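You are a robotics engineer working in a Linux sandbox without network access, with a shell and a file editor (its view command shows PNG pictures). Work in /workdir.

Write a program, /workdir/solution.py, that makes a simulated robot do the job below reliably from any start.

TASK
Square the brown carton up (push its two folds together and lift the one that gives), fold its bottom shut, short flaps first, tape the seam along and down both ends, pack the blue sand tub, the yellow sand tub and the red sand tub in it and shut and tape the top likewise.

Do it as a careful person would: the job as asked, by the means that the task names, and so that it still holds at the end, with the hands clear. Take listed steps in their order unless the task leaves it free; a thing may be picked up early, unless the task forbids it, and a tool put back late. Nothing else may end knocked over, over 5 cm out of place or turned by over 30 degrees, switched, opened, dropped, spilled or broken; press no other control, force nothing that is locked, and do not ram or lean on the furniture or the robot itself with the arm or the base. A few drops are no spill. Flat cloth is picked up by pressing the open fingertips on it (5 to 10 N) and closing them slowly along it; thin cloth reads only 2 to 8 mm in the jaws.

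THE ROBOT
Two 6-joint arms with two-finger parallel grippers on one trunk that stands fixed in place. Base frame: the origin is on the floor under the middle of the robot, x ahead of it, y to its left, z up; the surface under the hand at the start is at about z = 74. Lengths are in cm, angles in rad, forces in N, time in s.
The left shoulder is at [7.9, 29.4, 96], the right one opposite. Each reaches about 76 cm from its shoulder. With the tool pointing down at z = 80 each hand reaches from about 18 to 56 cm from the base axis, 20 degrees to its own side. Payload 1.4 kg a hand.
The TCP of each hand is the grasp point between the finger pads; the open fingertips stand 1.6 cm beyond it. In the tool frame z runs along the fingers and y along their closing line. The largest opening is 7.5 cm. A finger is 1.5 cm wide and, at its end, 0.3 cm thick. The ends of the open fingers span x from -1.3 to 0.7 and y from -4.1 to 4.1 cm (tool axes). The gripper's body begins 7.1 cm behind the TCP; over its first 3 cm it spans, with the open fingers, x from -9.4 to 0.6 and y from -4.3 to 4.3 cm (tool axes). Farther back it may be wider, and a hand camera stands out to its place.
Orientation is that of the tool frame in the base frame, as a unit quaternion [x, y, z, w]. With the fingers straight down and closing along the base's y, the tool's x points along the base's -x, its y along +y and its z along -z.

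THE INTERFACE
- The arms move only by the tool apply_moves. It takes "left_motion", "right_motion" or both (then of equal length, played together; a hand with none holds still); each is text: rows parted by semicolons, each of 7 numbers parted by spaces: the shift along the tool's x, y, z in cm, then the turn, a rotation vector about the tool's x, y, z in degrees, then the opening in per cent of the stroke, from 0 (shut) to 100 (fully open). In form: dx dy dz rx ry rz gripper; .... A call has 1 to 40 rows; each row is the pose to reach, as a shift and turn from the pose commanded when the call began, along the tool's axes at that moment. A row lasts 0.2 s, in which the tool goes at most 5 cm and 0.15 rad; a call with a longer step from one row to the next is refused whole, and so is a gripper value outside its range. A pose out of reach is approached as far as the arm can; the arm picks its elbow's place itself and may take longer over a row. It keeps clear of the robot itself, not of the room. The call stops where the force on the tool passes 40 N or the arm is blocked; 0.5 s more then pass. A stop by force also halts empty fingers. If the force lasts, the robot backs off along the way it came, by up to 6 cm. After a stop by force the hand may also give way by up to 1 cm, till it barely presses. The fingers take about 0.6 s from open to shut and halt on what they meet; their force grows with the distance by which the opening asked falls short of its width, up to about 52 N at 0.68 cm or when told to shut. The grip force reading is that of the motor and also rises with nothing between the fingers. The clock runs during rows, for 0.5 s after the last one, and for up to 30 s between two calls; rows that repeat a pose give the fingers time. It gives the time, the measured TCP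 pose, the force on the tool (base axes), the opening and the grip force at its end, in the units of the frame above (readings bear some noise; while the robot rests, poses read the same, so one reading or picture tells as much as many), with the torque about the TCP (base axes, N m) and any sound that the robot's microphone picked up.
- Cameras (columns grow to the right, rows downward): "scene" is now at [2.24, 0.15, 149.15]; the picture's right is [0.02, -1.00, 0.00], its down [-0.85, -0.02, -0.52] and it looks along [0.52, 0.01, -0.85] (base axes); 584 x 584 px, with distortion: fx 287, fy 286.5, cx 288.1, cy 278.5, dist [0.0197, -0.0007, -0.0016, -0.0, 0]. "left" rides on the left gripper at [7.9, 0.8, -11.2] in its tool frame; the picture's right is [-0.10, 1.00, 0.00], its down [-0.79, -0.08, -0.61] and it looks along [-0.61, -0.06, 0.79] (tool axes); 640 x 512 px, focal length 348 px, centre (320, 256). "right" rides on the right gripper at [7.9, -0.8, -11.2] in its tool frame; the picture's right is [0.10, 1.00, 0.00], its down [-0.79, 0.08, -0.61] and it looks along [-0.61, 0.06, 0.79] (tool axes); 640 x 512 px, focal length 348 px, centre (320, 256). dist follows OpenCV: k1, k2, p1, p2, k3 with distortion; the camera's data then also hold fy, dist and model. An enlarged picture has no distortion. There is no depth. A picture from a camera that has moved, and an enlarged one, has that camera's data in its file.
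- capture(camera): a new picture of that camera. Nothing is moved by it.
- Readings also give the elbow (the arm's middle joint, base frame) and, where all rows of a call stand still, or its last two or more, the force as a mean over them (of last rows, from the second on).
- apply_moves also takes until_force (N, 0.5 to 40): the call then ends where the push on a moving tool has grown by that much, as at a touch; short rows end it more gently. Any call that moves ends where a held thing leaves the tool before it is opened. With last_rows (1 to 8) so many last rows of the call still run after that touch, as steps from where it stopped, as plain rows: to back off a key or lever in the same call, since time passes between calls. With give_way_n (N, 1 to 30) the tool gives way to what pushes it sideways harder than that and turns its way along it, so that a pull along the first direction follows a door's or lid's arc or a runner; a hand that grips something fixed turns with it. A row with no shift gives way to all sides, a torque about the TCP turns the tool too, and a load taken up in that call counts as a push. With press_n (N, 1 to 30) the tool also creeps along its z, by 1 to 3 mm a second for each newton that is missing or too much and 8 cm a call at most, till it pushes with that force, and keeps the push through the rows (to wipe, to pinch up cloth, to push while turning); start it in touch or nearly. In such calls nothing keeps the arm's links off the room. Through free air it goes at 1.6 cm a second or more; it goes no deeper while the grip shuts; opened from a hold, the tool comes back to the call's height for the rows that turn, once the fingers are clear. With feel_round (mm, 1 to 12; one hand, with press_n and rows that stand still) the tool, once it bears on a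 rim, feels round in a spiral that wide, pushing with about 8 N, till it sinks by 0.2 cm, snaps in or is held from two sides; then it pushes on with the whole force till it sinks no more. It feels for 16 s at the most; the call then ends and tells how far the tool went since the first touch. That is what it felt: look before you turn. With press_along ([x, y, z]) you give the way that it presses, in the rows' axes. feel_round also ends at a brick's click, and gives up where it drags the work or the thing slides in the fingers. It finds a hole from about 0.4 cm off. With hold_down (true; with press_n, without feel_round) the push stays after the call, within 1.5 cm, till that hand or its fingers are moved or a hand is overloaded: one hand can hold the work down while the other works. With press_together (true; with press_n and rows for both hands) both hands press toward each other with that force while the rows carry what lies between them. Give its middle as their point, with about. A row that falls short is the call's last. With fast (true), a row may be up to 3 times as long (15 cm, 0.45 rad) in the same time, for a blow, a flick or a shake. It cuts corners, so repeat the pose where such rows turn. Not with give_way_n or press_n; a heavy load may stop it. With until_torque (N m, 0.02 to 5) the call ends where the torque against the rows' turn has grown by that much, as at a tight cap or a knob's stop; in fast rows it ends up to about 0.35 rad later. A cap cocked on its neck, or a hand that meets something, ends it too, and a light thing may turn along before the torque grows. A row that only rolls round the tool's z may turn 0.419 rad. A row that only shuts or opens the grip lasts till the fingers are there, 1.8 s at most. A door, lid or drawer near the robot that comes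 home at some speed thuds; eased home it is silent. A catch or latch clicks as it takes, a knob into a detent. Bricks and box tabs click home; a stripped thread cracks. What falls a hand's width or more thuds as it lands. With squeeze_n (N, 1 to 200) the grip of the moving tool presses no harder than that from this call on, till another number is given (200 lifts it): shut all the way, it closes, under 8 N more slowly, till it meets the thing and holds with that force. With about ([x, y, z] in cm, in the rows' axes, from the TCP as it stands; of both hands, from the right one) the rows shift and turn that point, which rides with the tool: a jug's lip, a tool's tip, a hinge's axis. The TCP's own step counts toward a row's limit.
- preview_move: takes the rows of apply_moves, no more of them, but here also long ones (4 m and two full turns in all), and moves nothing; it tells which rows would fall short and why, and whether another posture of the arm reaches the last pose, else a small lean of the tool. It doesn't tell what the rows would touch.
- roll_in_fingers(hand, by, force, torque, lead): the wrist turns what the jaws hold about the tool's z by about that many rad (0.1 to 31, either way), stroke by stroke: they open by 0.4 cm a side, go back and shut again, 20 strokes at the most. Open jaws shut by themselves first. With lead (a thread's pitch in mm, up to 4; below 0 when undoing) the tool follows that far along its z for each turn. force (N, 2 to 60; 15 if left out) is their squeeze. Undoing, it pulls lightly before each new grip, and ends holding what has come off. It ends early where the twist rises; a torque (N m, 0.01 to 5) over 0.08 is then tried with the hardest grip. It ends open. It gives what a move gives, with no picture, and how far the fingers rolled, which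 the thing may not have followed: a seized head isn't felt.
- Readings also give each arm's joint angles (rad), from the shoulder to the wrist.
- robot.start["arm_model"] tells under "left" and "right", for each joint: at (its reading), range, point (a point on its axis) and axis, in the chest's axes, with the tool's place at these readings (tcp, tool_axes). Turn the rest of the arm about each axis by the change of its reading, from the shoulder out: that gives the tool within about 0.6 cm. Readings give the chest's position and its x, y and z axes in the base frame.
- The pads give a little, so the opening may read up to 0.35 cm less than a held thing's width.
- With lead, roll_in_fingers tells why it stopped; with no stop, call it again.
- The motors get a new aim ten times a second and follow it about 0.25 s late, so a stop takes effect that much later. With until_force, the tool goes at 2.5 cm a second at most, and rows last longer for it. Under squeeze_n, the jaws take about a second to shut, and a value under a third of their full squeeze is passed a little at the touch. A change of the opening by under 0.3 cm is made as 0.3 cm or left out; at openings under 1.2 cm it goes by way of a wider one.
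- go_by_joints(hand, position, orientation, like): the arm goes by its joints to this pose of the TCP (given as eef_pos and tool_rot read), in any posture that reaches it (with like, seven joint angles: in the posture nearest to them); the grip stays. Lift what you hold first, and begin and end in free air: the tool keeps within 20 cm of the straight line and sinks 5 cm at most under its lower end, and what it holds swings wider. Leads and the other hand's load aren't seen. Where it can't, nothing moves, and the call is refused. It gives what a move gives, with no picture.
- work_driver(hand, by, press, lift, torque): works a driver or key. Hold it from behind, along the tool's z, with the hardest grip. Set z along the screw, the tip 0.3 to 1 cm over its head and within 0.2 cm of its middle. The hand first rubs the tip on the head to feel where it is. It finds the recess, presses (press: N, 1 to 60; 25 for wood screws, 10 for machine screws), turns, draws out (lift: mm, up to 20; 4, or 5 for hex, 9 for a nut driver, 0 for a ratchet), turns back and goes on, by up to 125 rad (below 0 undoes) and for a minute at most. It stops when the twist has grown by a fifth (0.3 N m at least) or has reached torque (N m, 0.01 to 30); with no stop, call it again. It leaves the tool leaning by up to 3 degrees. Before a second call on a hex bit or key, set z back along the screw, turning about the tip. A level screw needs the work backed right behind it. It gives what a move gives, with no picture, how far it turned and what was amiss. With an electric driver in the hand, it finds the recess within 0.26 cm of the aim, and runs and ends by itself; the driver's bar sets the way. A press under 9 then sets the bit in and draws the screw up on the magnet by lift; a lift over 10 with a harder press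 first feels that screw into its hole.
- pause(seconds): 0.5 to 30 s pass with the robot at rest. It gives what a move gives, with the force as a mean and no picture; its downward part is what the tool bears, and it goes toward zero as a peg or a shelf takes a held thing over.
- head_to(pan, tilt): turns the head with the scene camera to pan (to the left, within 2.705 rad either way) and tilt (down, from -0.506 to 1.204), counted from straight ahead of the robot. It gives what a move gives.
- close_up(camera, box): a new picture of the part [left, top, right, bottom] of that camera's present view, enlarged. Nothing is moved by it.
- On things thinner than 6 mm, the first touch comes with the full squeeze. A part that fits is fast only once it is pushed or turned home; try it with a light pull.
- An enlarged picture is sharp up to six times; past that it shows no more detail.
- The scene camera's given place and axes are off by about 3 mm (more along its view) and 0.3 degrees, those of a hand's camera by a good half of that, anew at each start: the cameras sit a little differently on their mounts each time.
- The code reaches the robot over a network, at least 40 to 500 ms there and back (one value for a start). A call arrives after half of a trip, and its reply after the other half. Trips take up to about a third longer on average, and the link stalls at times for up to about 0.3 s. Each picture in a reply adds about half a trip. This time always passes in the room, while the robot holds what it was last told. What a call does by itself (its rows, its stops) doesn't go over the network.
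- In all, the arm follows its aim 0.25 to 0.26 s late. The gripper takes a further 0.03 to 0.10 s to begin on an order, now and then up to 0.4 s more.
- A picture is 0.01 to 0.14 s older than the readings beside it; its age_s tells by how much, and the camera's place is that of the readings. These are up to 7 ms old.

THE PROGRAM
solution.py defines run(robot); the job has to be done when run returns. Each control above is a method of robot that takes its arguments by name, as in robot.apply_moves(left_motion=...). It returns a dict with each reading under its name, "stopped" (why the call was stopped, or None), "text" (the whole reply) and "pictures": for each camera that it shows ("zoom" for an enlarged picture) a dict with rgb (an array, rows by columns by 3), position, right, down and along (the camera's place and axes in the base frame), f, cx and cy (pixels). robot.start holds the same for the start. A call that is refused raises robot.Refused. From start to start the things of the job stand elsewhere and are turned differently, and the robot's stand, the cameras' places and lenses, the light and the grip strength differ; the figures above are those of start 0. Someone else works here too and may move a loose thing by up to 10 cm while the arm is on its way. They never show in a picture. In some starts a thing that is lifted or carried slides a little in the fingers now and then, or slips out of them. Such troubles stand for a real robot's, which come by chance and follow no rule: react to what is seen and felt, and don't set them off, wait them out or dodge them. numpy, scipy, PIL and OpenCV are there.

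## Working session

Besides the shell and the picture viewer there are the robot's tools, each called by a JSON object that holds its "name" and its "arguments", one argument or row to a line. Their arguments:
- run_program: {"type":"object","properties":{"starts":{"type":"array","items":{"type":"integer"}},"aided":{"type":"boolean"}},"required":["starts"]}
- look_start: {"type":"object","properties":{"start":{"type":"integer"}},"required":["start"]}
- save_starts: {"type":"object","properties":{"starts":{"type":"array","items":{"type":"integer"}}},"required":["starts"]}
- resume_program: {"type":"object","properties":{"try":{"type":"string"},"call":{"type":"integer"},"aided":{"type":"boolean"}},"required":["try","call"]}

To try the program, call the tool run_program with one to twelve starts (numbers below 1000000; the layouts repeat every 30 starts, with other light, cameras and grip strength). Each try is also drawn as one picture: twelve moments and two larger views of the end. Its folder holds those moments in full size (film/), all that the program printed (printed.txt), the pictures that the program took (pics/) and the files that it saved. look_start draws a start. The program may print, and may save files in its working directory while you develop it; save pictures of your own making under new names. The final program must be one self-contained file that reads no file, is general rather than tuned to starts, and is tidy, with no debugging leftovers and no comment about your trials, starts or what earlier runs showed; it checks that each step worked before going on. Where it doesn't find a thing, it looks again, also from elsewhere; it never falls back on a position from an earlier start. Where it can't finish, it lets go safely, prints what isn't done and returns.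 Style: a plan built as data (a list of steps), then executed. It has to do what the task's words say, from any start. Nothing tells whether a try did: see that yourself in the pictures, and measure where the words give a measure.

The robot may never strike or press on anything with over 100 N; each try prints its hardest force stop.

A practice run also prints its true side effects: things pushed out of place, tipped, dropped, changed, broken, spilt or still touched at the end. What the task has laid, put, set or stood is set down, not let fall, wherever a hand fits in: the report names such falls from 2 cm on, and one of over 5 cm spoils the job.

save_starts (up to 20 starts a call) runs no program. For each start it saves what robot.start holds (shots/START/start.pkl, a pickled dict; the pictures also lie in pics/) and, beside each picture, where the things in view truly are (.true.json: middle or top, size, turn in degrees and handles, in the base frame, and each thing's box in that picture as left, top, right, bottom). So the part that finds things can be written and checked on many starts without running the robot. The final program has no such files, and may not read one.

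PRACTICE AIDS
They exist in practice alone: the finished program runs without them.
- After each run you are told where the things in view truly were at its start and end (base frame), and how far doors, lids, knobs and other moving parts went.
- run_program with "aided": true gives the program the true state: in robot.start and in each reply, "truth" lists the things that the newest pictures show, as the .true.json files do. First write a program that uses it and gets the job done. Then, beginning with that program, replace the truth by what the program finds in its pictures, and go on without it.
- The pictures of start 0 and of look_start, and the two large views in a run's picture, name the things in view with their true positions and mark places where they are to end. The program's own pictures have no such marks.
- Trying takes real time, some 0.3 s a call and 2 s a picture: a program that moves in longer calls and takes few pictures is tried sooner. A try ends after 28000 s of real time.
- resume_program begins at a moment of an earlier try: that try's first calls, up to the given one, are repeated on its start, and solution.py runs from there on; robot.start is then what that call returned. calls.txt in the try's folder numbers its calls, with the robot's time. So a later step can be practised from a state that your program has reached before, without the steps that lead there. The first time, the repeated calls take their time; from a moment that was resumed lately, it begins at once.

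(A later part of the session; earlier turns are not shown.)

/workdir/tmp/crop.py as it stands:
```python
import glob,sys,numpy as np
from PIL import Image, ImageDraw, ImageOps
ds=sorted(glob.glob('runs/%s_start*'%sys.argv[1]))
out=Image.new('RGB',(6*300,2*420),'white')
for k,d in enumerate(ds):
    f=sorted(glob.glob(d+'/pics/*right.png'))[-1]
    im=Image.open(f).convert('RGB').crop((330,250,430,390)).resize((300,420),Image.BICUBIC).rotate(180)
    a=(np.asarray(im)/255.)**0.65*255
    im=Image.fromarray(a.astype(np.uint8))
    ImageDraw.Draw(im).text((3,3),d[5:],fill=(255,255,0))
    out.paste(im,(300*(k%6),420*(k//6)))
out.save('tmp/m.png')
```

```bash
cd /workdir; sed -n 900,1400p solution.py
```

```text
        return self.carton[4:]

    def expect(self, stance=None, box=None, flaps=None):
        """Note how the carton now stands, so that it is looked for there and the arms keep clear of it."""
        self.stance = stance or self.stance
        if box:
            self.carton[:4] = *box.centre[:2], box.yaw, SKEWS[self.stance]
        if flaps is not None:
            self.flaps[:] = flaps
        x, y, yaw, skew = self.carton[:4]
        self.box = Box(vec(x, y, TABLE) if self.stance == FLAT else carton_axes(self.stance, x, y, yaw, skew)[0], yaw)
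        corners = np.vstack(carton_shape(self.stance, self.carton)) @ turn(Z, yaw)
        low, high = corners.min(0), corners.max(0)
        self.rig.blocks['carton'] = Block(turn(Z, yaw) @ (low + high) / 2, yaw, (high - low) / 2)


def park(job, *hands):
    """Take the hands out of the scene camera's view of the work."""
    for hand in hands or HANDS:
        arm = job.rig.arms[hand]
        arm.point = TIP
        if norm(arm.goal() - PARKING[hand].p) > 1:
            job.rig.travel(arm, PARKING[hand])


def glance(job, point=None, radius=None):
    """A picture of the scene or of a part of it, its colours, and the pixels that the arms hide."""
    view = job.rig.look() if point is None else job.rig.zoom(point, radius)
    hidden = silhouette(view, [], [arm.balls(arm.q) + (0, 0, 0, 0.8) for arm in job.rig.arms.values()]) > 0
    return view, Colours(view, job.table), hidden


def search(job, find):
    """Find a thing; where that fails, look again with the head turned elsewhere."""
    try:
        for pose in HEAD_POSES:
            job.rig.face(*pose)
            try:
                return find()
            except Trouble as trouble:
                failure = trouble
        raise failure
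    finally:
        job.rig.face(*HEAD_POSES[0])


def table_patch(job, view, mask, z, least, bridge=1):
    """The places of the largest patch of a colour on the table. Specks are left out, and gaps bridged, by so many cells."""
    image, places = plan_view(view, mask, z, (job.edge + 0.5, job.edge + BOARDS_BEHIND), (job.right_end + 6, 40))
    pieces = ndimage.binary_opening(ndimage.binary_fill_holes(image > 0.5), iterations=least)
    return places[pieces & largest_patch(ndimage.binary_dilation(pieces, iterations=bridge))]


def see_table(job):
    job.table = table_colour(job.rig.look())
    view, colours, hidden = glance(job)
    image, places = plan_view(view, colours.table & ~hidden, TABLE, (22, 75), (-100, 40), 0.5)
    top = ndimage.binary_opening(image > 0.5, iterations=2)
    if top.mean() < 0.1:
        raise Trouble('the table is not found')
    job.edge = np.percentile(places[top.argmax(0), 0, 0][top.any(0) & (places[0, :, 1] > -60)], 30) + 1.2
    job.right_end = places[top & (places[..., 0] > job.edge + 15)][:, 1].min()
    job.rig.blocks['table'] = Block(vec(job.edge + 50, 0, TABLE - 10), 0, vec(50, 120, 10))
    job.rig.blocks['boards'] = Block(vec(job.edge + BOARDS_BEHIND + 17, 0, TABLE), 0, vec(20, 120, 60))


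def see_tray(job):
    view, colours, hidden = glance(job)
    middle, size, yaw = cv2.minAreaRect(table_patch(job, view, colours.dark & ~hidden, TABLE + 0.8, 3)[:, :2].astype(np.float32))
    if not 15 < min(size) <= max(size) < 24:
        raise Trouble('the tray is not found')
    job.rig.blocks['tray'] = Block(level(middle, TABLE), yaw, vec(size[0] / 2 - 0.3, size[1] / 2 - 0.3, 1.2))


def tub_block(lid):
    return Block(lid - TUB_HEIGHT / 2 * Z, 0, vec(2.4, 2.4, TUB_HEIGHT / 2))


def on_tray(job, place, margin=0.0):
    tray = job.rig.blocks['tray']
    return bool((np.abs((place - tray.centre) @ turn(Z, tray.yaw)) < tray.half - margin)[:2].all())


def find_lid(view, colours, colour, hidden, z, x_range, y_range):
    """The middle of the patch that is most like a tub of this colour and no part of a yellow cloth, or None.

    A tub that has fallen over may show only two bands of its colour, with its label between them.
    """
    radius = np.hypot(*np.mgrid[-16:17, -16:17]) / 4
    cloth = plan_view(view, colours.yellowish, z - 0.4, x_range, y_range)[0]
    for mask, depth, bridge, least in ((colours.lid(colour), 0.4, 0, 0.7), (colours.tub(colour), 1.6, 1.6, 0.65)):
        image, places = plan_view(view, mask & ~hidden, z - depth, x_range, y_range)
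        image = cv2.morphologyEx(image, cv2.MORPH_CLOSE, np.uint8(radius <= bridge))
        disc, ring = (cv2.filter2D(m, -1, zone / zone.sum(), borderType=cv2.BORDER_CONSTANT)
                      for m, zone in ((image, radius < 2.4), (np.maximum(image, cloth), (radius > 3.2) & (radius < 4))))
        likeness = disc - ring
        best = places[np.unravel_index(likeness.argmax(), likeness.shape)]
        if likeness.max() > least:
            return level(places[(image > 0.5) & (np.linalg.norm(places - best, axis=2) < 3.6)].mean(0), z)


def gun_outline(job, view):
    """The pixels that the tape gun covers where it was last seen lying."""
    if 'gun' not in job.rig.blocks:
        return np.zeros(view.rgb.shape[:2], bool)
    return silhouette(view, [], [np.c_[job.gun.at(GUN_BALLS[:, :3]), GUN_BALLS[:, 3] + 0.5]]) > 0


def see_tub(job, colour):
    """The middle of the top of a tub's lid."""
    def find():
        view, colours, _ = glance(job)
        for z in (TABLE + TUB_HEIGHT + TRAY_FLOOR, TABLE + TUB_HEIGHT):
            lid = find_lid(view, colours, colour, gun_outline(job, view), z,
                           (job.edge - 3, job.edge + BOARDS_BEHIND - 3), (job.right_end + 15, 45))
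            if lid is None:
                raise Trouble('the %s tub is not found' % colour)
            if on_tray(job, lid):
                break
        return lid

    lid = search(job, find)
    job.rig.blocks[colour] = tub_block(lid)
    return lid


def table_top(job, view):
    """The pixels of the table between its edge and the boards behind."""
    outline = product((job.edge + 0.5, job.edge + BOARDS_BEHIND), np.linspace(job.right_end + 10, 40, 20), [TABLE])
    return silhouette(view, [list(outline)]) > 0


def fit_gun(view, evidence, spot, attitude):
    """The gun in this attitude that best covers the evidence, and the share that does not fit. Its grey plate may hide some."""
    height = resting_gun(spot, 0, attitude).hub[2]
    total = np.maximum(evidence, 0).sum() + 1

    def placed(values):
        return Gun(level(values, height), wrap(values[2]), attitude)

    def plate(values):
        gun = placed(values)
        return [gun.at(PLATE)] if (view.p - gun.hub) @ gun.axes[:, 2] < 0 else []

    def shape(values):
        gun = placed(values)
        return gun_shape(gun.hub, gun.axes) + (head_shape(gun.hub, gun.axes) + plate(values) if attitude != ON_PLATE else [])

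    middle = view.on_level(view.pixel(spot), 2 * height - TABLE)
    guesses = [level(middle + 3 * toward(yaw) + (x, y, 0), yaw) for x, y in product((-3, 0, 3), repeat=2) for yaw in range(0, 360, 15)]
    values, misfit = fit_outline(view, evidence, shape, guesses, (0.7, 0.7, 5),
                                 lambda values: evidence_within(view, evidence, plate(values)) / total)
    return placed(values), misfit


def see_gun(job):
    def look(*where):
        view, colours, hidden = glance(job, *where)
        return view, colours, hidden | (silhouette(view, carton_shape(job.stance, job.carton) if job.box else []) > 0)

    def find():
        view, colours, hidden = look()
        spot = table_patch(job, view, (colours.orange | colours.red) & ~hidden, TABLE + 5, 4, 14).mean(0)
        view, colours, hidden = look(spot - 3 * X, 24)
        mask = colours.orange | colours.red
        near = (silhouette(view, [cylinder(spot, 22, 4)]) > 0) & (colours.red | ~mask | table_top(job, view))
        stripes = mask & ~ndimage.binary_opening(mask, iterations=4)
        evidence = evidence_of(mask, hidden | ~near | stripes | colours.brown & ~mask)
        fits = [fit_gun(view, evidence, spot, ON_PLATE)]
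        if fits[0][1] > 0.25:
            fits += [fit_gun(view, evidence, spot, attitude) for attitude in (ON_ROLL, ON_ROLLER)]
        gun, misfit = min(fits, key=lambda fit: fit[1])
        if misfit > 0.45:
            raise Trouble('the tape gun is not found')
        return gun

    job.gun = search(job, find)
    job.rig.blocks['gun'] = gun_block(job.gun)
    return job.gun


def carton_evidence(job, view, colours, hidden):
    """Tape, the table's wooden edge and the pictures on the boards are brown too, so they count for little."""
    evidence = evidence_of(colours.brown, hidden | gun_outline(job, view) | colours.red | colours.yellowish | colours.blue)
    evidence[(evidence > 0) & (colours.orange | ~table_top(job, view))] = 0.02
    return evidence


def fit_carton(job, view, evidence, stance, guesses):
    return fit_outline(view, evidence, partial(carton_shape, stance), guesses, (1, 1, 4, 4, 10, 10, 10, 10),
                       lambda v: ((v[3] - SKEWS[stance]) / 200) ** 2 + 1e-4 * np.abs(v[4:] - job.flaps).sum())


def carton_guesses(job, view, evidence, stance):
    spot = np.argwhere(largest_patch(evidence > 0.5, 3)).mean(0)[::-1]
    guesses = [np.r_[job.carton[:3], SKEWS[stance], job.flaps]] if job.box else []
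    for yaw in range(45, 180, 15):
        guess = np.r_[0, 0, yaw, SKEWS[stance], job.flaps]
        offset = np.vstack(carton_shape(stance, guess)).mean(0)
        guess[:2] = (view.on_level(spot, offset[2]) - offset)[:2]
        guesses.append(guess)
    return guesses


def see_box(job, stances=(), scan=()):
    """Find the carton in one of these stances, and measure the flaps named in scan."""
    def find():
        view, colours, hidden = glance(job)
        brown = carton_evidence(job, view, colours, hidden) > 0.5
        view, colours, hidden = glance(job, table_patch(job, view, brown, TABLE + 6 * (job.stance != FLAT), 6).mean(0), 26)
        evidence = carton_evidence(job, view, colours, hidden)
        fits = {stance: fit_carton(job, view, evidence, stance, carton_guesses(job, view, evidence, stance))
                for stance in stances or [job.stance]}
        stance = min(fits, key=lambda stance: fits[stance][1])
        values = np.r_[fits[stance][0][:4], job.flaps]
        if scan:
            values[4:] = flap_angles(view, colours.light, evidence, stance, values, scan)
        if fits[stance][1] > 0.22:
            raise Trouble('the carton is not found')
        return stance, values

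    job.stance, job.carton = search(job, find)
    job.expect()
    return job.box


def confirm_box(job):
    """With the hands about to touch it, make sure that the carton is still where it was seen."""
    view, colours, hidden = glance(job, job.rig.blocks['carton'].centre, 26)
    evidence = carton_evidence(job, view, colours, hidden)
    values, misfit = fit_carton(job, view, evidence, job.stance, [job.carton])
    gain = outline_misfit(view, evidence, carton_shape(job.stance, np.r_[job.carton[:4], values[4:]])) - misfit
    if gain > 0.06 and (norm(values[:2] - job.carton[:2]) > 1.3 or abs(values[2] - job.carton[2]) > 7):
        raise Trouble('the carton has been moved')


def free_spot(job, x, y, yaw, length, width):
    """The place nearest to (x, y), to the right of the tray, where an outline of these half sizes is clear of it."""
    outline = [(a, b, 0) for a in np.linspace(-length, length, 13) for b in np.linspace(-width, width, 13)] @ turn(Z, yaw).T
    while job.rig.blocks['tray'].gap(np.c_[outline + (x, y, TABLE), np.zeros(len(outline))]).min() < 1.2:
        y -= 0.25
    return vec(x, y, TABLE)


def survey(job):
    """Find everything, and choose the places to work at."""
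    job.rig.blocks['things'] = Block(vec(75, 0, TABLE), 0, vec(47, 120, 8))
    park(job)
    search(job, partial(see_table, job))
    search(job, partial(see_tray, job))
    job.gun_home = see_gun(job)
    for colour in COLOURS:
        see_tub(job, colour)
    flat = see_box(job)
    del job.rig.blocks['things']
    home = job.gun_home.hub
    y = max(-20.5, home[1] + 27.5)
    x = max(52, job.edge + 17)
    beside_gun = home[1] + np.interp(home[0] - x, (4, 9), (40.5, 35.5))
    job.flat = Box(free_spot(job, x, max(-19, beside_gun, min(flat.centre[1], -14)), 90, 11.4, 12.6), 90)
    x = max(46, job.edge + 10.5)
    yaw = 97 + 1.3 * (x - 46)
    job.bench = Box(free_spot(job, max(x, 51.1 + y / 4), y, yaw, END, SIDE + 1.5), yaw)
    job.taping = Box(free_spot(job, max(48, job.edge + 11), y, TAPING_YAW, END, SIDE), TAPING_YAW)
    hub = vec(max(53, job.edge + 14), job.taping.centre[1] - 24, GUN_HEIGHT)
    job.gun_rest = Gun(hub, heading(hub - job.rig.right.points[0]) + 70)


# Poses (x, y, z, azimuth, tilt, roll) in which the scene camera sees a hand's landmarks against the table.
SHOWING = dict(left=[(39, -24, 97, -20, 70, 85), (40, -25, 100, -95, 75, 0), (37, -19, 100, -90, 50, -85), (38, -21, 99, -80, 60, -100),
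                     (52, -23, 91, -70, 75, -75), (54, -23, 90, -60, 75, -100), (49, -8, 99, -20, 70, -60), (51, -19, 87, 10, 70, -40)],
               right=[(48, -12, 91, 95, 60, 0), (43, -11, 96, 75, 75, -5), (44, -11, 90, 30, 70, -75), (44, -11, 97, 75, 75, 75),
                      (55, -14, 89, 85, 70, 105), (52, -21, 89, 75, 20, 65), (38, -13, 99, 15, 15, -15), (37, -31, 95, -45, 60, 55)])
TOUCHING = dict(left=((58, -70), (47, 0)), right=((47, 0), (20, 0)))


def on_flat(job, flat, hand):
    """A place on top of the flat carton, well inside the table's edge, for this hand's fingertips."""
    along, height, nearest = dict(left=(7, 0.87, 35), right=(-14, 1.25, 42))[hand]
    place = flat.centre + along * flat.s + height * Z
    return place + np.clip(max(job.edge + 5, nearest) - place[0], -4, 4) * flat.n


def calibrate(job, hand):
    """The readings are off by centimetres, so show the hand to the scene camera and touch the flat carton with it."""
    rig, arm = job.rig, job.rig.arms[hand]
    shots, touches = [], []
    arm.point, arm.dq, arm.dp = TCP, np.zeros(6), np.zeros(3)
    arm.reckon_aim()
    for x, y, z, *angles in SHOWING[hand]:
        rig.travel(arm, Way(vec(x, y, z), lean(*angles), 100))
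        rig.wait(0.5)
        p, R = arm.fk(arm.q)
        view, colours, _ = glance(job, p + R @ vec(2, 0, -5), 15)
        shots.append((view, colours.light, arm.q))
    fit_arm(arm, shots, touches)
    arm.reckon_aim()
    park(job, hand)
    place = on_flat(job, see_box(job), hand)
    for tilt, roll in TOUCHING[hand]:
        rig.travel(arm, Way(place + 4 * Z, lean(heading(place - arm.points[0]), tilt, roll), 0))
        confirm_box(job)
        rig.feel(arm, place + Z)
        touches.append((arm.q, place[2] - YIELD))
        rig.move(**{hand: [Way(arm.at(), force=NO_PUSH), Way(level(arm.at(), place[2] + 4))]})
    if fit_arm(arm, shots, touches) < 6:
        raise Trouble('the %s hand is not seen well enough' % hand)
    arm.reckon_aim()
    park(job, hand)


# ---------------------------------------------------------------- squaring and standing the carton

def lies_in_place(job, place, distance, angle):
    box = see_box(job)
    return norm((box.centre - place.centre)[:2]) < distance and abs(box.yaw - place.yaw) < angle


def flat_is_in_place(job):
    return job.stance != FLAT or lies_in_place(job, job.flat, 2.2, 6)


# Tilts and rolls at which a finger bears with its rough end or back, not with its smooth edge.
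GRIPPING_LEANS = ((25, 0), (33, 0), (45, -85), (52, -80), (56, -70))


def slide_flat(job):
    """Press a fingertip of each hand on the flat carton, and draw it to the place where it is squared."""
    if flat_is_in_place(job):
        return
    rig, flat = job.rig, job.box
    rig.left.point = rig.right.point = TIP
    grips = {hand: (on_flat(job, flat, hand) - flat.centre) @ turn(Z, flat.yaw) for hand in HANDS}
    leans = {}

    def place(hand, share):
        centre, yaw = (a + share * (b - a) for a, b in zip(flat, job.flat))
        return centre + turn(Z, yaw) @ grips[hand]

    def tip(hand, share, above=0.0, push=0.0, drag=0.0):
        at, onward = place(hand, share), place(hand, share + 0.1) - place(hand, share - 0.1)
        R = lean(heading(at - rig.arms[hand].points[0]), *leans[hand])
        return Way(at + above * Z, R, 0, drag * onward / max(norm(onward), 0.4) - push * Z)

    for hand, arm in rig.arms.items():
        for leans[hand] in GRIPPING_LEANS:
            if arm.ease([tip(hand, share, above) for share in (0, 1) for above in (0, 4)]) > 0.18:
                break
        rig.travel(arm, tip(hand, 0, 4))
    confirm_box(job)
    rig.move(**{hand: [tip(hand, 0), tip(hand, 0, 0, 7)] for hand in HANDS}, step=0.5)
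    rig.follow(only=X + Y, **{hand: [tip(hand, share, 0, 7, 1.5) for share in (0.2, 0.4, 0.6, 0.8, 1, 1)] for hand in HANDS})
    rig.move(**{hand: [Way(arm.at(), force=NO_PUSH), Way(arm.at() + 4 * Z)] for hand, arm in rig.arms.items()})
    job.expect(box=job.flat)
    park(job)


def pin_flat(job, place, s, n):
    """Slide the left fingertips onto the rim by which the lower layer juts out, and press that down."""
    rig, arm = job.rig, job.rig.left
    place = level(place, rig.feel(arm, place + 0.7 * Z) + 0.3)
    rig.follow(only=Z, left=[Way(place + ahead * n, force=NO_PUSH) for ahead in (0, 0, 0.6, 1.2, 1.8, 2.4)])
    rig.move(left=Way(place + 3.2 * n - 1.2 * Z), step=0.5)
    landing = arm.at()
    if (landing - place)[2] > 0.7:
        raise Trouble('the left finger has missed the rim of the lower layer')
    rig.move(left=Way(landing, force=1.5 * n - 2.7 * s - 10 * Z))
    if (arm.at() - landing)[2] < -1.1:
        raise Trouble('the left finger slipped off the flat carton')


def square(job):
    """Hold the flat carton down, push its right fold toward the left one and lift it.

    The creases spring back, so the walls are taken well past upright.
    """
    rig, flat = job.rig, see_box(job)
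    middle, s, n = level(flat.centre, TABLE), flat.s, flat.n
    R_left = turn(s, -38) @ lean(flat.yaw - 180, 25)
    R_right = turn(n, 40) @ turn(s, -27) @ lean(flat.yaw - 90)
    rig.left.point, rig.right.point = TIP_EDGE, vec(0, -3.75, 1.6)
    pin, fold = middle - 1.5 * s - 14.5 * n, middle - 27.2 * s - 1.5 * n
    rig.travel(rig.left, Way(pin + 6 * Z, R_left, 0))
    rig.travel(rig.right, Way(fold + 6 * Z, R_right, 100))
    confirm_box(job)
    rig.move(left=Way(pin + Z), right=Way(fold + Z), step=2)
    fold = level(fold, rig.feel(rig.right, fold + 0.7 * Z))
    rig.move(right=Way(fold - 0.3 * Z, force=NO_PUSH))
    pin_flat(job, pin, s, n)
    rig.move(right=Way(fold + 1.7 * s + 0.2 * Z, force=4 * s), step=0.7)
    if (rig.right.at() - rig.right.goal()) @ s > 1.2:
        raise Trouble('the flat carton slid from under the left finger')
    hinge = middle - HALF_LENGTH * s + 0.5 * Z - 1.5 * n
    rig.right.point = vec(0, -3.75, 1.2)

    def arc(angle, radius, push):
        out = sin(angle) * Z - cos(angle) * s
        R = R_right @ turn(Y, 15 * np.clip((angle - 70) / 50, 0, 1))
        return Way(hinge + radius * out, R, force=-push * out * max(0, 1 - angle / 90))

    rig.move(right=[arc(a, 14.5, 4) for a in range(5, 91, 5)] + [arc(a, 13.5, 4) for a in range(95, 138, 6)], step=1.5)
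    rig.wait(6)
    rig.move(right=[arc(a, 13.5, 0) for a in range(130, 65, -10)])
    rig.move(left=[Way(force=NO_PUSH), Way(pin - 2.5 * n + 7 * Z)], right=Way(rig.right.goal() + 4 * Z - 4 * s))
    job.expect(LYING, Box(middle + n, flat.yaw))
    park(job)


def is_square(job):
    see_box(job, (FLAT, LYING))
    return job.stance == LYING and abs(job.carton[3] - 90) < 14


def pinch_board(job, arm):
    job.rig.move(**{arm.name: Way(grip=0)}, hold=2)
    if not 0.05 < arm.width < 0.7:
        raise Trouble('the %s hand has missed the flap' % arm.name)


def stand(job, stance):
    """Pinch the upper flap of the lying carton and tumble it onto its far end."""
    if job.stance == stance:
        return
    rig, arm, box, bench = job.rig, job.rig.right, see_box(job), job.bench
    foot = FLAP + 0.15 if stance == BOTTOM_UP else BOARD
    hinge = box.centre - HALF_HEIGHT * box.n + (HALF_WIDTH + BOARD / 2) * Z
    arm.point = TCP

    def pinch(hinge, tilt, yaw):
        R = lean(yaw - 90, tilt, 90)
        return Way(hinge - 5.5 * R[:, 2] - 5 * toward(yaw), R)

    def tumbled(angle, short=2.0, above=-0.3):
        lever = (HALF_WIDTH + SIDE + BOARD / 2) * Z - (2 * HALF_HEIGHT + foot) * bench.n
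        return bench.centre - (SIDE + short) * bench.n + above * Z + turn(bench.s, angle) @ lever

    take = pinch(hinge, 60, box.yaw)
    before = hinge - 6 * box.n - 5 * box.s + Z
    rig.travel(arm, Way(before - 3.5 * box.n + 3 * Z, take.R, 100))
    confirm_box(job)
    rig.move(right=[Way(before), take], step=2)
    pinch_board(job, arm)
    rig.move(right=[pinch(hinge + 6 * Z, 60, box.yaw), pinch(tumbled(55, 2, 3), 20, bench.yaw)], step=2)
    rig.move(right=[pinch(tumbled(a), tilt, bench.yaw) for a, tilt in ((55, 20), (65, 20), (75, 20), (83, 22), (90, 25))]
             + [pinch(tumbled(90, 0, 0), 25, bench.yaw)], step=1.5)
    rig.move(right=Way(grip=60), hold=1)
    rig.move(right=Way(arm.goal() - 6 * arm.aim[1][:, 2]))
    job.expect(stance, bench)
    park(job, 'right')


def is_standing(job, stance):
    see_box(job, (stance, LYING if stance == BOTTOM_UP else LYING_TAPED))
    return job.stance == stance


# ---------------------------------------------------------------- folding the flaps

def on_flap(box, inward, angle, radius, off):
    """A point on the flap that folds toward inward: so far from its crease, and so far off its outer face."""
    long = abs(inward @ box.n) > 0.5
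    crease = box.rim - (HALF_WIDTH + BOARD / 2) * inward if long else box.rim - BOARD * Z - (HALF_LENGTH + BOARD / 2) * inward
    return crease + radius * (sin(angle) * inward + cos(angle) * Z) + off * (sin(angle) * Z - cos(angle) * inward)


def folding_push(inward, angle, radius, stiffness, lag=0):
    """The push that a crease of this stiffness (N m / rad) takes; it yields from about 52 degrees on."""
    size = stiffness * math.radians(np.clip(angle, 0, 52)) / radius * 100
    return size * (cos(angle - lag) * inward - sin(angle - lag) * Z)


def pinch_long_flap(box, flap, along, tilt, angle, radius, grip, force):
    """The left hand's place on the near or the far long flap."""
    side = 1 if flap == FAR else -1
    R = turn(box.s, -side * angle) @ lean(box.yaw - 180, tilt)
    return Way(on_flap(box, -side * box.n, angle, radius, 0) + along * box.s, R, grip, force)


def spread(job):
    """Bend both long flaps outward, so that the short ones can pass between them."""
    rig, box = job.rig, see_box(job)
    s, n = box.s, box.n
    rig.left.point, rig.right.point = TCP, TIP
    farthest = [on_flap(box, -n, *pose, -0.6) + 4.5 * s for pose in ((20, 10.5), (-35, 6))]
    R_right = max((lean(azimuth, tilt) for tilt in (38, 44) for azimuth in (55, 48, 41)),
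                  key=lambda R: rig.right.ease([Way(place, R) for place in farthest]))

    def pinch(angle, radius=6.0, grip=0, stiffness=0.0):
        return pinch_long_flap(box, NEAR, 6.5, 55, angle, radius, grip, folding_push(-n, -angle, radius, stiffness))

    def tip(angle, radius=6.0, stiffness=0.0):
        return Way(on_flap(box, -n, angle, radius, -0.6) + 4.5 * s, R_right, 0, folding_push(n, -angle, radius, stiffness))

    rig.travel(rig.left, pinch(-10, 12, 50))
    confirm_box(job)
    rig.move(left=[pinch(0, 9, 50), pinch(0, 6, 50)], step=2)
    pinch_board(job, rig.left)
    rig.travel(rig.right, tip(20, 10.5))
    rig.move(right=tip(22, 6.5), step=2.5)
    sweep = range(10, -36, -5)
    rig.move(left=[pinch(min(0, a), stiffness=0.45) for a in sweep], right=[tip(a, stiffness=0.5) for a in sweep], step=1, hold=6)
```

View /workdir/runs/112_start143/film.png

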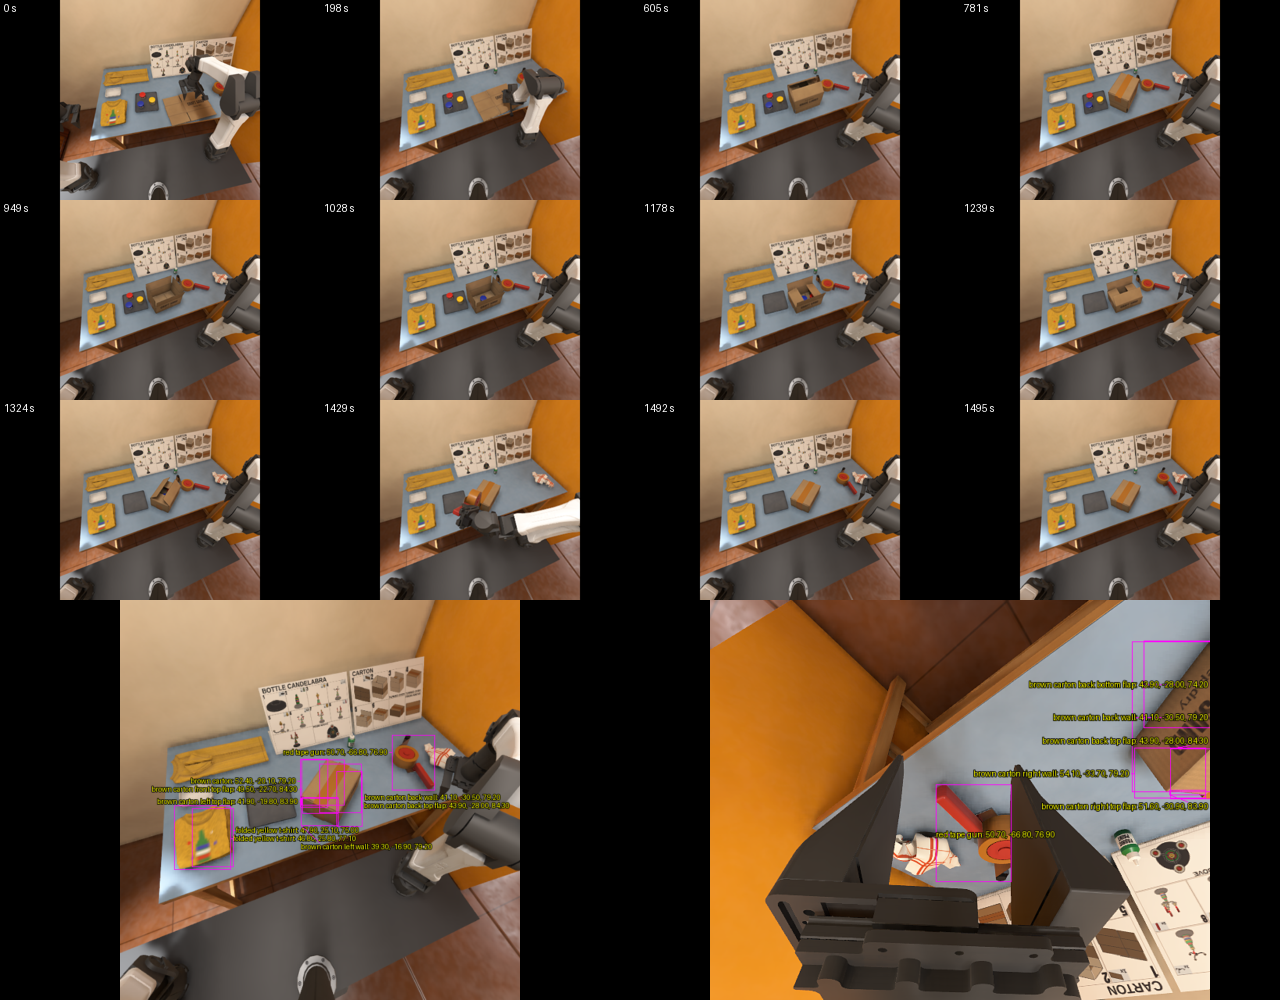

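```bash
cd /workdir; sed -n 1400,1790p solution.py
```

```text
    rig.move(left=[pinch(min(0, a), stiffness=0.45) for a in sweep], right=[tip(a, stiffness=0.5) for a in sweep], step=1, hold=6)
    rig.move(left=[pinch(-20), pinch(-8), pinch(-8)], right=[tip(-20), tip(20), tip(20, 10.5)], step=2)
    rig.move(left=[pinch(-8, 6, 50), pinch(-8, 6, 50), pinch(-10, 11, 50)], step=2)
    job.expect(flaps=(-11, -8, *job.flaps[LEFT:]))
    park(job)


def is_spread(job):
    see_box(job, scan=(NEAR, FAR))
    return job.flaps[:LEFT].max() < 3


def fold_short_flaps(job):
    """Push both short flaps in at once, well past shut or down to the tubs, so that they stay down."""
    rig, box = job.rig, see_box(job)
    deepest = 150 if job.stance == BOTTOM_UP else 120
    inward = dict(left=-box.s, right=box.s)
    rig.left.point = rig.right.point = TIP

    def tip(hand, extra, angle, radius, stiffness):
        first, last = dict(left=(lean(box.yaw - 155, 42 + extra), lean(box.yaw - 135, 40 + extra / 3)),
                           right=(lean(55 - extra, 40), lean(box.yaw - 45, 28 + extra / 2)))[hand]
        R = blend(first, last, np.clip((angle - 50) / 60, 0, 1))
        return Way(on_flap(box, inward[hand], angle, radius, 0.8), R, 0, folding_push(inward[hand], angle, radius, stiffness, 12))

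    def tips(*poses):
        return {hand: [tip(hand, extras[hand], *pose) for pose in poses] for hand in HANDS}

    farthest = ((-35, 7.5, 0), (10, 7, 0), (50, 6, 0), (80, 8, 0), (110, 8, 0))
    extras = {hand: max(range(0, 21, 4), key=lambda extra: arm.ease([tip(hand, extra, *pose) for pose in farthest]))
              for hand, arm in rig.arms.items()}
    for hand, (way,) in tips((-35, 7.5, 0)).items():
        rig.travel(rig.arms[hand], way)
    confirm_box(job)
    rig.move(**tips((-20, 6.6, 0)))
    rig.follow(**tips(*[(a, 6.0, 0.4) for a in range(0, deepest + 1, 10)]))
    rig.wait(10)
    rig.move(**tips((110, 6.2, 0.2), (85, 6.2, 0), (30, 7, 0), (-35, 7.5, 0)))
    job.expect(flaps=(*job.flaps[:LEFT], 82, 82))
    park(job)


def short_flaps_are_folded(job):
    see_box(job, scan=(LEFT, RIGHT))
    return job.flaps[LEFT:].min() > 62


def tuck_short_flaps(job, box, pinch):
    """Hold both short flaps down with the open right hand, while the left one draws the near flap over them."""
    rig, s, n = job.rig, box.s, box.n
    R = lean(box.yaw, 26, 90)
    rig.right.point = TIP + 3.9 * np.sign(R[:, 1] @ s) * Y
    spot = box.rim + 5.2 * s - 1.6 * n - 1.2 * Z
    above = Way(spot + 14 * Z - 5 * s + 2 * n, turn(s, -20) @ R, 100)
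    between = Way(spot + 7 * Z - 2 * s + 0.5 * n, turn(s, -4) @ R)
    rig.travel(rig.right, above)
    rig.move(right=[between, Way(spot + 3.5 * Z, R), Way(spot, force=-5 * Z)], step=1.5)
    rig.move(left=pinch(34, 0, 2), swing=0.06)
    rig.move(right=[Way(spot + 3 * Z, force=NO_PUSH), between, above], step=2)


def fold_long_flap(job, flap):
    """Pinch a long flap by its left end, and keep it folded till its crease has set.

    The second flap is held nearer to its crease, so that the fingers pass the edge of the first.
    """
    rig, arm, box = job.rig, job.rig.left, see_box(job)
    along, radius = (9.5, 4.8) if job.flaps[NEAR + FAR - flap] > 20 else (9.0, 6.2)

    def pinch(angle, grip=0, push=0.0, back=0.0):
        way = pinch_long_flap(box, flap, along, 76, angle, radius, grip, -push * Z)
        return way._replace(p=way.p - back * way.R[:, 2])

    first = max(-5, job.flaps[flap])
    arm.point = TCP
    rig.travel(arm, pinch(first, 55, 0, 7))
    confirm_box(job)
    rig.move(left=pinch(first, 55), step=2)
    pinch_board(job, arm)
    if job.stance == UPRIGHT and job.flaps[:LEFT].max() < 20:
        tuck_short_flaps(job, box, pinch)
        first = 34
    rig.move(left=[pinch(angle, 0, 5) for angle in (0, 15, 30, 45, 60, 75, 84) if angle > first], swing=0.06)
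    rig.wait(8)
    rig.move(left=[pinch(60, 0, 3), pinch(50), pinch(50, 40), pinch(50, 40), pinch(50, 40, 0, 7)], step=2)
    job.flaps[flap] = 46
    job.expect(flaps=(*job.flaps[:LEFT], 88, 88))
    park(job)


def long_flap_is_folded(job, flap):
    see_box(job, scan=(NEAR, FAR))
    return job.flaps[flap] > 33


# ---------------------------------------------------------------- turning the carton

TAPING_YAW = 131


def carry(job, route, axes):
    """Squeeze the carton's end walls between the two shut hands and take it along a route.

    The route yields the middle between the hands, the yaw and the hands' pitch; axes gives both tools' axes for these two.
    """
    rig, squeeze = job.rig, 5
    rig.left.point = rig.right.point = TIP
    walls = [END + 0.2, END + 0.2]

    def hands(middle, yaw, pitch, gap=0.0, push=0.0, back=0.0):
        return [Way(middle + (wall + gap) * out - back * R[:, 2], R, 0, -push * out)
                for wall, out, R in zip(walls, (toward(yaw), -toward(yaw)), axes(yaw, pitch))]

    def go(*poses, **pace):
        rig.move(*map(list, zip(*poses)), **pace)

    def away(middle, yaw, pitch):
        return hands(middle, yaw, pitch, 2.5, 0, 5)

    pose = next(route)
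    for arm, way in zip(rig.arms.values(), away(*pose)):
        rig.travel(arm, way)
    confirm_box(job)
    go(hands(*pose, 2.5), hands(*pose), hands(*pose, 0, squeeze), step=1.5, hold=2)
    walls[:] = [(arm.at() - pose[0]) @ toward(pose[1]) * side for arm, side in zip(rig.arms.values(), (1, -1))]
    if abs(sum(walls) - 2 * END) > 3.5:
        raise Trouble('the hands have missed the end walls')
    go(hands(*pose, 0, squeeze))
    for onward in route:
        count = max(1, int(max(abs(onward[1] - pose[1]), abs(onward[2] - pose[2])) / 8))
        stages = [[a + (b - a) * k / count for a, b in zip(pose, onward)] for k in range(1, count + 1)]
        go(*[hands(*stage, 0, squeeze) for stage in stages], step=1.2, swing=0.08)
        pose = onward
    go(hands(*pose), hands(*pose, 2.5), away(*pose), step=2)


def is_turned(job, place):
    return lies_in_place(job, getattr(job, place), 3, 6)


def swivel(job, place):
    """Slide and turn the carton on the table. It slips between the fingers, so what it lags is looked at and made up for."""
    def axes(yaw, pitch):
        s = toward(yaw)
        return lean(yaw - 170, 45, -90), turn(s, -pitch) @ frame(sin(9) * s - cos(9) * Z, toward(yaw - 90))

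    def pose(box):
        return level(box.centre, job.box.centre[2] + 1) - 3 * box.n, box.yaw, np.interp(box.yaw, (90, 142), (35, 61))

    def route(goal):
        yield pose(job.box)
        yield pose(goal)
        job.expect(box=goal)
        yield pose(goal._replace(yaw=goal.yaw + np.clip(goal.yaw - see_box(job).yaw, -7, 6)))
        job.expect(box=goal)

    if not is_turned(job, place):
        carry(job, route(getattr(job, place)), axes)
        park(job)


def against_end(inward, n, splay, pitch):
    """Tool axes that put a finger's rough back on an end wall; the pitch is counted from straight down toward n."""
    return frame(sin(splay) * inward + cos(splay) * (sin(pitch) * n - cos(pitch) * Z), np.cross(Z, n))


def lay_down(job):
    """Tilt the taped carton onto its far edge, draw that edge nearer, and ease the carton over onto a long wall."""
    def axes(yaw, pitch):
        s, n = toward(yaw), toward(yaw - 90)
        return against_end(-s, n, 50, pitch), against_end(s, n, 35, pitch)

    def tilted(edge, yaw, angle, press=0.0):
        lever = turn(toward(yaw), angle) @ ((HALF_HEIGHT + FLAP - 1) * Z - (SIDE + 3) * toward(yaw - 90))
        return edge + lever - press * Z, yaw, 58 - 0.35 * angle

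    box = see_box(job)
    goal = vec(max(51, job.bench.centre[0] + 1), job.bench.centre[1], TABLE)
    first, last = level(box.centre + SIDE * box.n, TABLE), goal - 7 * X
    route = [tilted(first, box.yaw, 0), tilted(first, box.yaw, 18), tilted(last, 90, 22)]
    route += [tilted(last, 90, angle, 0.7) for angle in (35, 48, 60, 72)] + [(goal - X + (SIDE + 3.3) * Z, 90, 35)]
    carry(job, iter(route), axes)
    job.expect(LYING_TAPED, Box(goal + 5 * X, 90), (0, 0, 0, 0))
    park(job)


def is_laid_down(job):
    """Standing, the carton has the same outline either way up; only the tape tells which way it is."""
    job.flaps[:] = 0
    see_box(job, (LYING_TAPED, UPRIGHT))
    if job.stance == UPRIGHT:
        job.expect(BOTTOM_UP, flaps=(90, 90, 90, 90))
        if tape_cover(job)[0] < 0.6:
            job.expect(UPRIGHT, flaps=(0, 0, 0, 0))
    return job.stance != BOTTOM_UP


# ---------------------------------------------------------------- packing

PAD = vec(-0.5, 0, 0.4)
BELOW_LID = 1.0
UNFIT, EASY = -1.3, 0.5

# The hand is nearly as long as the carton's opening, so it leans for the two outer places.
Slot = namedtuple('Slot', 'along across azimuth tilt')
SLOTS = dict(blue=Slot(0.1, 0.4, 0, 0), yellow=Slot(6.7, -1, 0, 38), red=Slot(-6.7, -1.2, -165, 38))


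def at_tub(lid, R, above=0.0, grip=None):
    return Way(lid + (above - BELOW_LID) * Z, R, grip)


def in_the_way(job, colour):
    return {name: block for name, block in job.rig.blocks.items() if name not in (colour, 'tray', 'table')}


def tub_grasp(job, arm, colour, lid, tilt):
    """The merit of the best tool axes with this tilt for a tub whose lid is at this place, and those axes.

    Below 0 the fingers brush another tub or the arm is near a limit; UNFIT cannot be done at all.
    """
    blocks = in_the_way(job, colour)
    bearing = heading(lid - arm.points[0])

    def merit(R):
        q, margin = arm.solve(at_tub(lid, R).p - R @ PAD, R)
        if margin < 0.05:
            return UNFIT
        margin = min(margin, arm.ik(at_tub(lid, R, 6).p - R @ PAD, R, q)[1])
        balls = arm.balls(q, 100)
        gaps = [(block.gap(balls).min(), name in COLOURS) for name, block in blocks.items()]
        return max(UNFIT, min(3, (margin - 0.15) * 8, *(gap - 0.3 if soft or gap > 0.3 else UNFIT for gap, soft in gaps)))

    options = [lean(bearing + off, tilt) for off in sorted(range(-90, 91, 15), key=abs)]
    return max(((merit(R), R) for R in options), key=lambda option: option[0])


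def find_toppled_tub(view, evidence, lid):
    """Where a tub lies on its side in a hand's picture, or None if it looks more like one that stands."""
    whole = np.zeros(evidence.shape, np.uint8)
    paint(whole, np.argwhere(largest_patch(evidence > 0))[:, ::-1])
    evidence = evidence_of(whole > 0, evidence == 0)
    values, misfit = fit_outline(view, evidence, lambda v: tub_shape(lid + level(v, 0.4), turn(toward(v[2]), 90)),
                                 [vec(0, 0, yaw) for yaw in range(0, 360, 20)], (0.5, 0.5, 10))
    if misfit < min(0.15, 0.85 * outline_misfit(view, evidence, tub_shape(lid))):
        return lid + level(values, 0)


def find_tub(view, mask, lid):
    """Where a tub is in a hand's picture. Its lid is all of one colour, but a label covers some of its body."""
    evidence = evidence_of(mask, silhouette(view, [cylinder(lid - 2 * Z, TUB_RADIUS + 1.5, TUB_HEIGHT + 2)]) == 0)
    coloured = np.maximum(evidence, 0)

    def penalty(shift):
        return outline_misfit(view, coloured, tub_shape(lid + shift)) + shift ** 2 @ (0.02, 0.02, 0.06)

    shift = fit_outline(view, evidence, lambda shift: tub_shape(lid + shift)[:1], [np.zeros(3)], (0.5, 0.5, 0.3), penalty)[0]
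    cover = cv2.mean(coloured, silhouette(view, tub_shape(lid + shift)[:1]))[0]
    toppled = find_toppled_tub(view, evidence, lid + shift)
    place = lid + shift if toppled is None else level(toppled, lid[2])
    if norm(place - lid) > 2.2 or toppled is None and cover < 0.7:
        raise Trouble('the tub has been moved')
    return place


def take_tub(job, arm, colour, lid, R):
    """Come over a tub, centre the fingers on it by the hand's own camera, and lift it."""
    rig = job.rig
    arm.point = PAD
    rig.travel(arm, at_tub(lid, R, 6, 100))
    view = rig.look(arm.name)
    seen = find_tub(view, Colours(view, job.table).tub(colour), lid)
    rig.move(**{arm.name: [at_tub(seen, R, 3.5), at_tub(seen, R)]}, step=1.5)
    rig.move(**{arm.name: Way(grip=0)}, hold=2)
    if not 3.6 < arm.width < 6.6:
        raise Trouble('the %s hand has missed the %s tub' % (arm.name, colour))
    del rig.blocks[colour]
    arm.take(1.0, PAD, np.array([[*(PAD - (TUB_HEIGHT / 2 - BELOW_LID) * R[2]), 3.1]]), partial(set_tub_down, job, arm, colour, seen, R))
    rig.move(**{arm.name: at_tub(seen, R, 6)}, step=1.5)


def set_tub_down(job, arm, colour, lid, R):
    rig = job.rig
    rig.travel(arm, at_tub(lid, R, 5))
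    rig.move(**{arm.name: at_tub(lid, R, -0.3)}, step=1)
    arm.release()
    rig.move(**{arm.name: Way(grip=100)}, hold=2)
    rig.move(**{arm.name: at_tub(lid, R, 6)})
    rig.blocks[colour] = tub_block(lid)


def passing_places(job, colour, tilt):
    """Free places for a tub that the right hand may reach with this tilt: the best few on either side of the carton."""
    places = []
    for x, y in product(np.arange(job.edge + 3.5, 52, 2), range(-46, 11, 2)):
        ball = np.array([[x, y, TABLE, TUB_RADIUS]])
        inside = on_tray(job, ball[0, :3], 4.5)
        room = min(block.gap(ball).min() for block in in_the_way(job, colour).values())
        far = norm((ball[0, :3] - job.rig.right.points[0])[:2])
        if (inside or job.rig.blocks['tray'].gap(ball)[0] > 1.2) and room > 2 and far < 49 + 0.35 * tilt:
            places.append((0.2 * math.hypot(x - 38, y) - 0.5 * min(room, 7), vec(x, y, TABLE + TUB_HEIGHT + TRAY_FLOOR * inside)))
    places = [place for _, place in sorted(places, key=lambda p: p[0])]
    return [p for p in places if p[1] > job.box.centre[1]][:10] + [p for p in places if p[1] < job.box.centre[1]][:10]


def best_pass(job, colour, takes, onward_tilt):
    """The merit of the best way to put a tub where the right hand can take it with this tilt, and that way."""
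    best, choice = UNFIT, None
    enough = min(1.5, max(merit for _, _, merit, _ in takes))
    for place in passing_places(job, colour, onward_tilt):
        if best >= enough:
            break
        onward = tub_grasp(job, job.rig.right, colour, place, onward_tilt)[0]
        for arm, tilt, merit, take in takes:
            if min(onward, merit) > best:
                other, put = tub_grasp(job, arm, colour, place, tilt)
                if other > best:
                    best, choice = min(onward, merit, other), (arm, take, place, put)
    return best, choice


def fetch_tub(job, colour):
    """Get a tub into the right hand, with the tilt for its slot. Where that is not easy, it is first put elsewhere."""
    right, tilt = job.rig.right, SLOTS[colour].tilt
    for passes in range(3):
        lid = see_tub(job, colour)
        direct, R = tub_grasp(job, right, colour, lid, tilt)
        merit = UNFIT
        if direct < EASY - passes:
            takes = [(arm, t, *tub_grasp(job, arm, colour, lid, t)) for arm in job.rig.arms.values() for t in (20, 35, 5, 50)]
            merit, choice = best_pass(job, colour, takes, tilt)
            if max(merit, direct) == UNFIT:
                merit, choice = best_pass(job, colour, takes, 35)
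        if max(merit, direct) == UNFIT:
            break
        if direct >= merit:
            return take_tub(job, right, colour, lid, R)
        arm, take, place, put = choice
        take_tub(job, arm, colour, lid, take)
        set_tub_down(job, arm, colour, place, put)
        park(job, arm.name)
    raise Trouble('the right hand cannot take the %s tub' % colour)


def pack(job, colour):
    """Set a tub down in the carton."""
    rig, arm, slot = job.rig, job.rig.right, SLOTS[colour]
    box = see_box(job)
    for other in COLOURS[COLOURS.index(colour) + 1:]:
        see_tub(job, other)
    fetch_tub(job, colour)

    def inside(height, shift=0.0, forward=0):
        place = level(box.centre + (slot.along + shift) * box.s + slot.across * box.n, TABLE + 2 * BOARD + TUB_HEIGHT)
        return at_tub(place, turn(box.s, -forward) @ lean(box.yaw + slot.azimuth, slot.tilt), height)

    aside = 0 if slot.tilt else 1
    way = [inside(20, -2.3 * aside - 0.4 * slot.along, 15), inside(14, -2.3 * aside, 8), inside(6.3, -2.3 * aside),
           inside(5.3, 0.4 * aside), inside(2.5, 0.4 * aside)]
    rig.travel(arm, way[0])
    confirm_box(job)
    rig.move(right=way[1:], step=1.5)
    rig.move(right=inside(-0.3), step=0.8)
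    arm.release()
    rig.move(right=Way(grip=88), hold=2)
    rig.move(right=way[::-1], step=2)
    park(job, 'right')


def is_packed(job, colour):
    """Look for a tub in the carton. The near wall hides a part of that, so look again from above."""
    rig, box = job.rig, see_box(job)

    def shows(view):
        opening = silhouette(view, [cuboid(box.rim, (HALF_LENGTH, HALF_WIDTH, 0), turn(Z, box.yaw).T)]) > 0
        scale = view.scale(box.centre)
        patch = ndimage.binary_opening(Colours(view, job.table).lid(colour) & opening, iterations=math.ceil(0.3 * scale))
        return patch.sum() > 3.5 * scale ** 2

    if shows(rig.zoom(box.rim, 16)):
        return True
    rig.travel(rig.right, Way(box.rim + 13 * Z - 3 * box.s + 2 * box.n, turn(box.s, -15) @ lean(box.yaw), 100))
    view = rig.look('right')
    park(job, 'right')
    return shows(view)


# ---------------------------------------------------------------- the tape gun

Grasp = namedtuple('Grasp', 'place axes width', defaults=(2.2,))
Grasp.__doc__ = "The TCP and the tool axes in the gun's own axes, and the width between the fingers."
```

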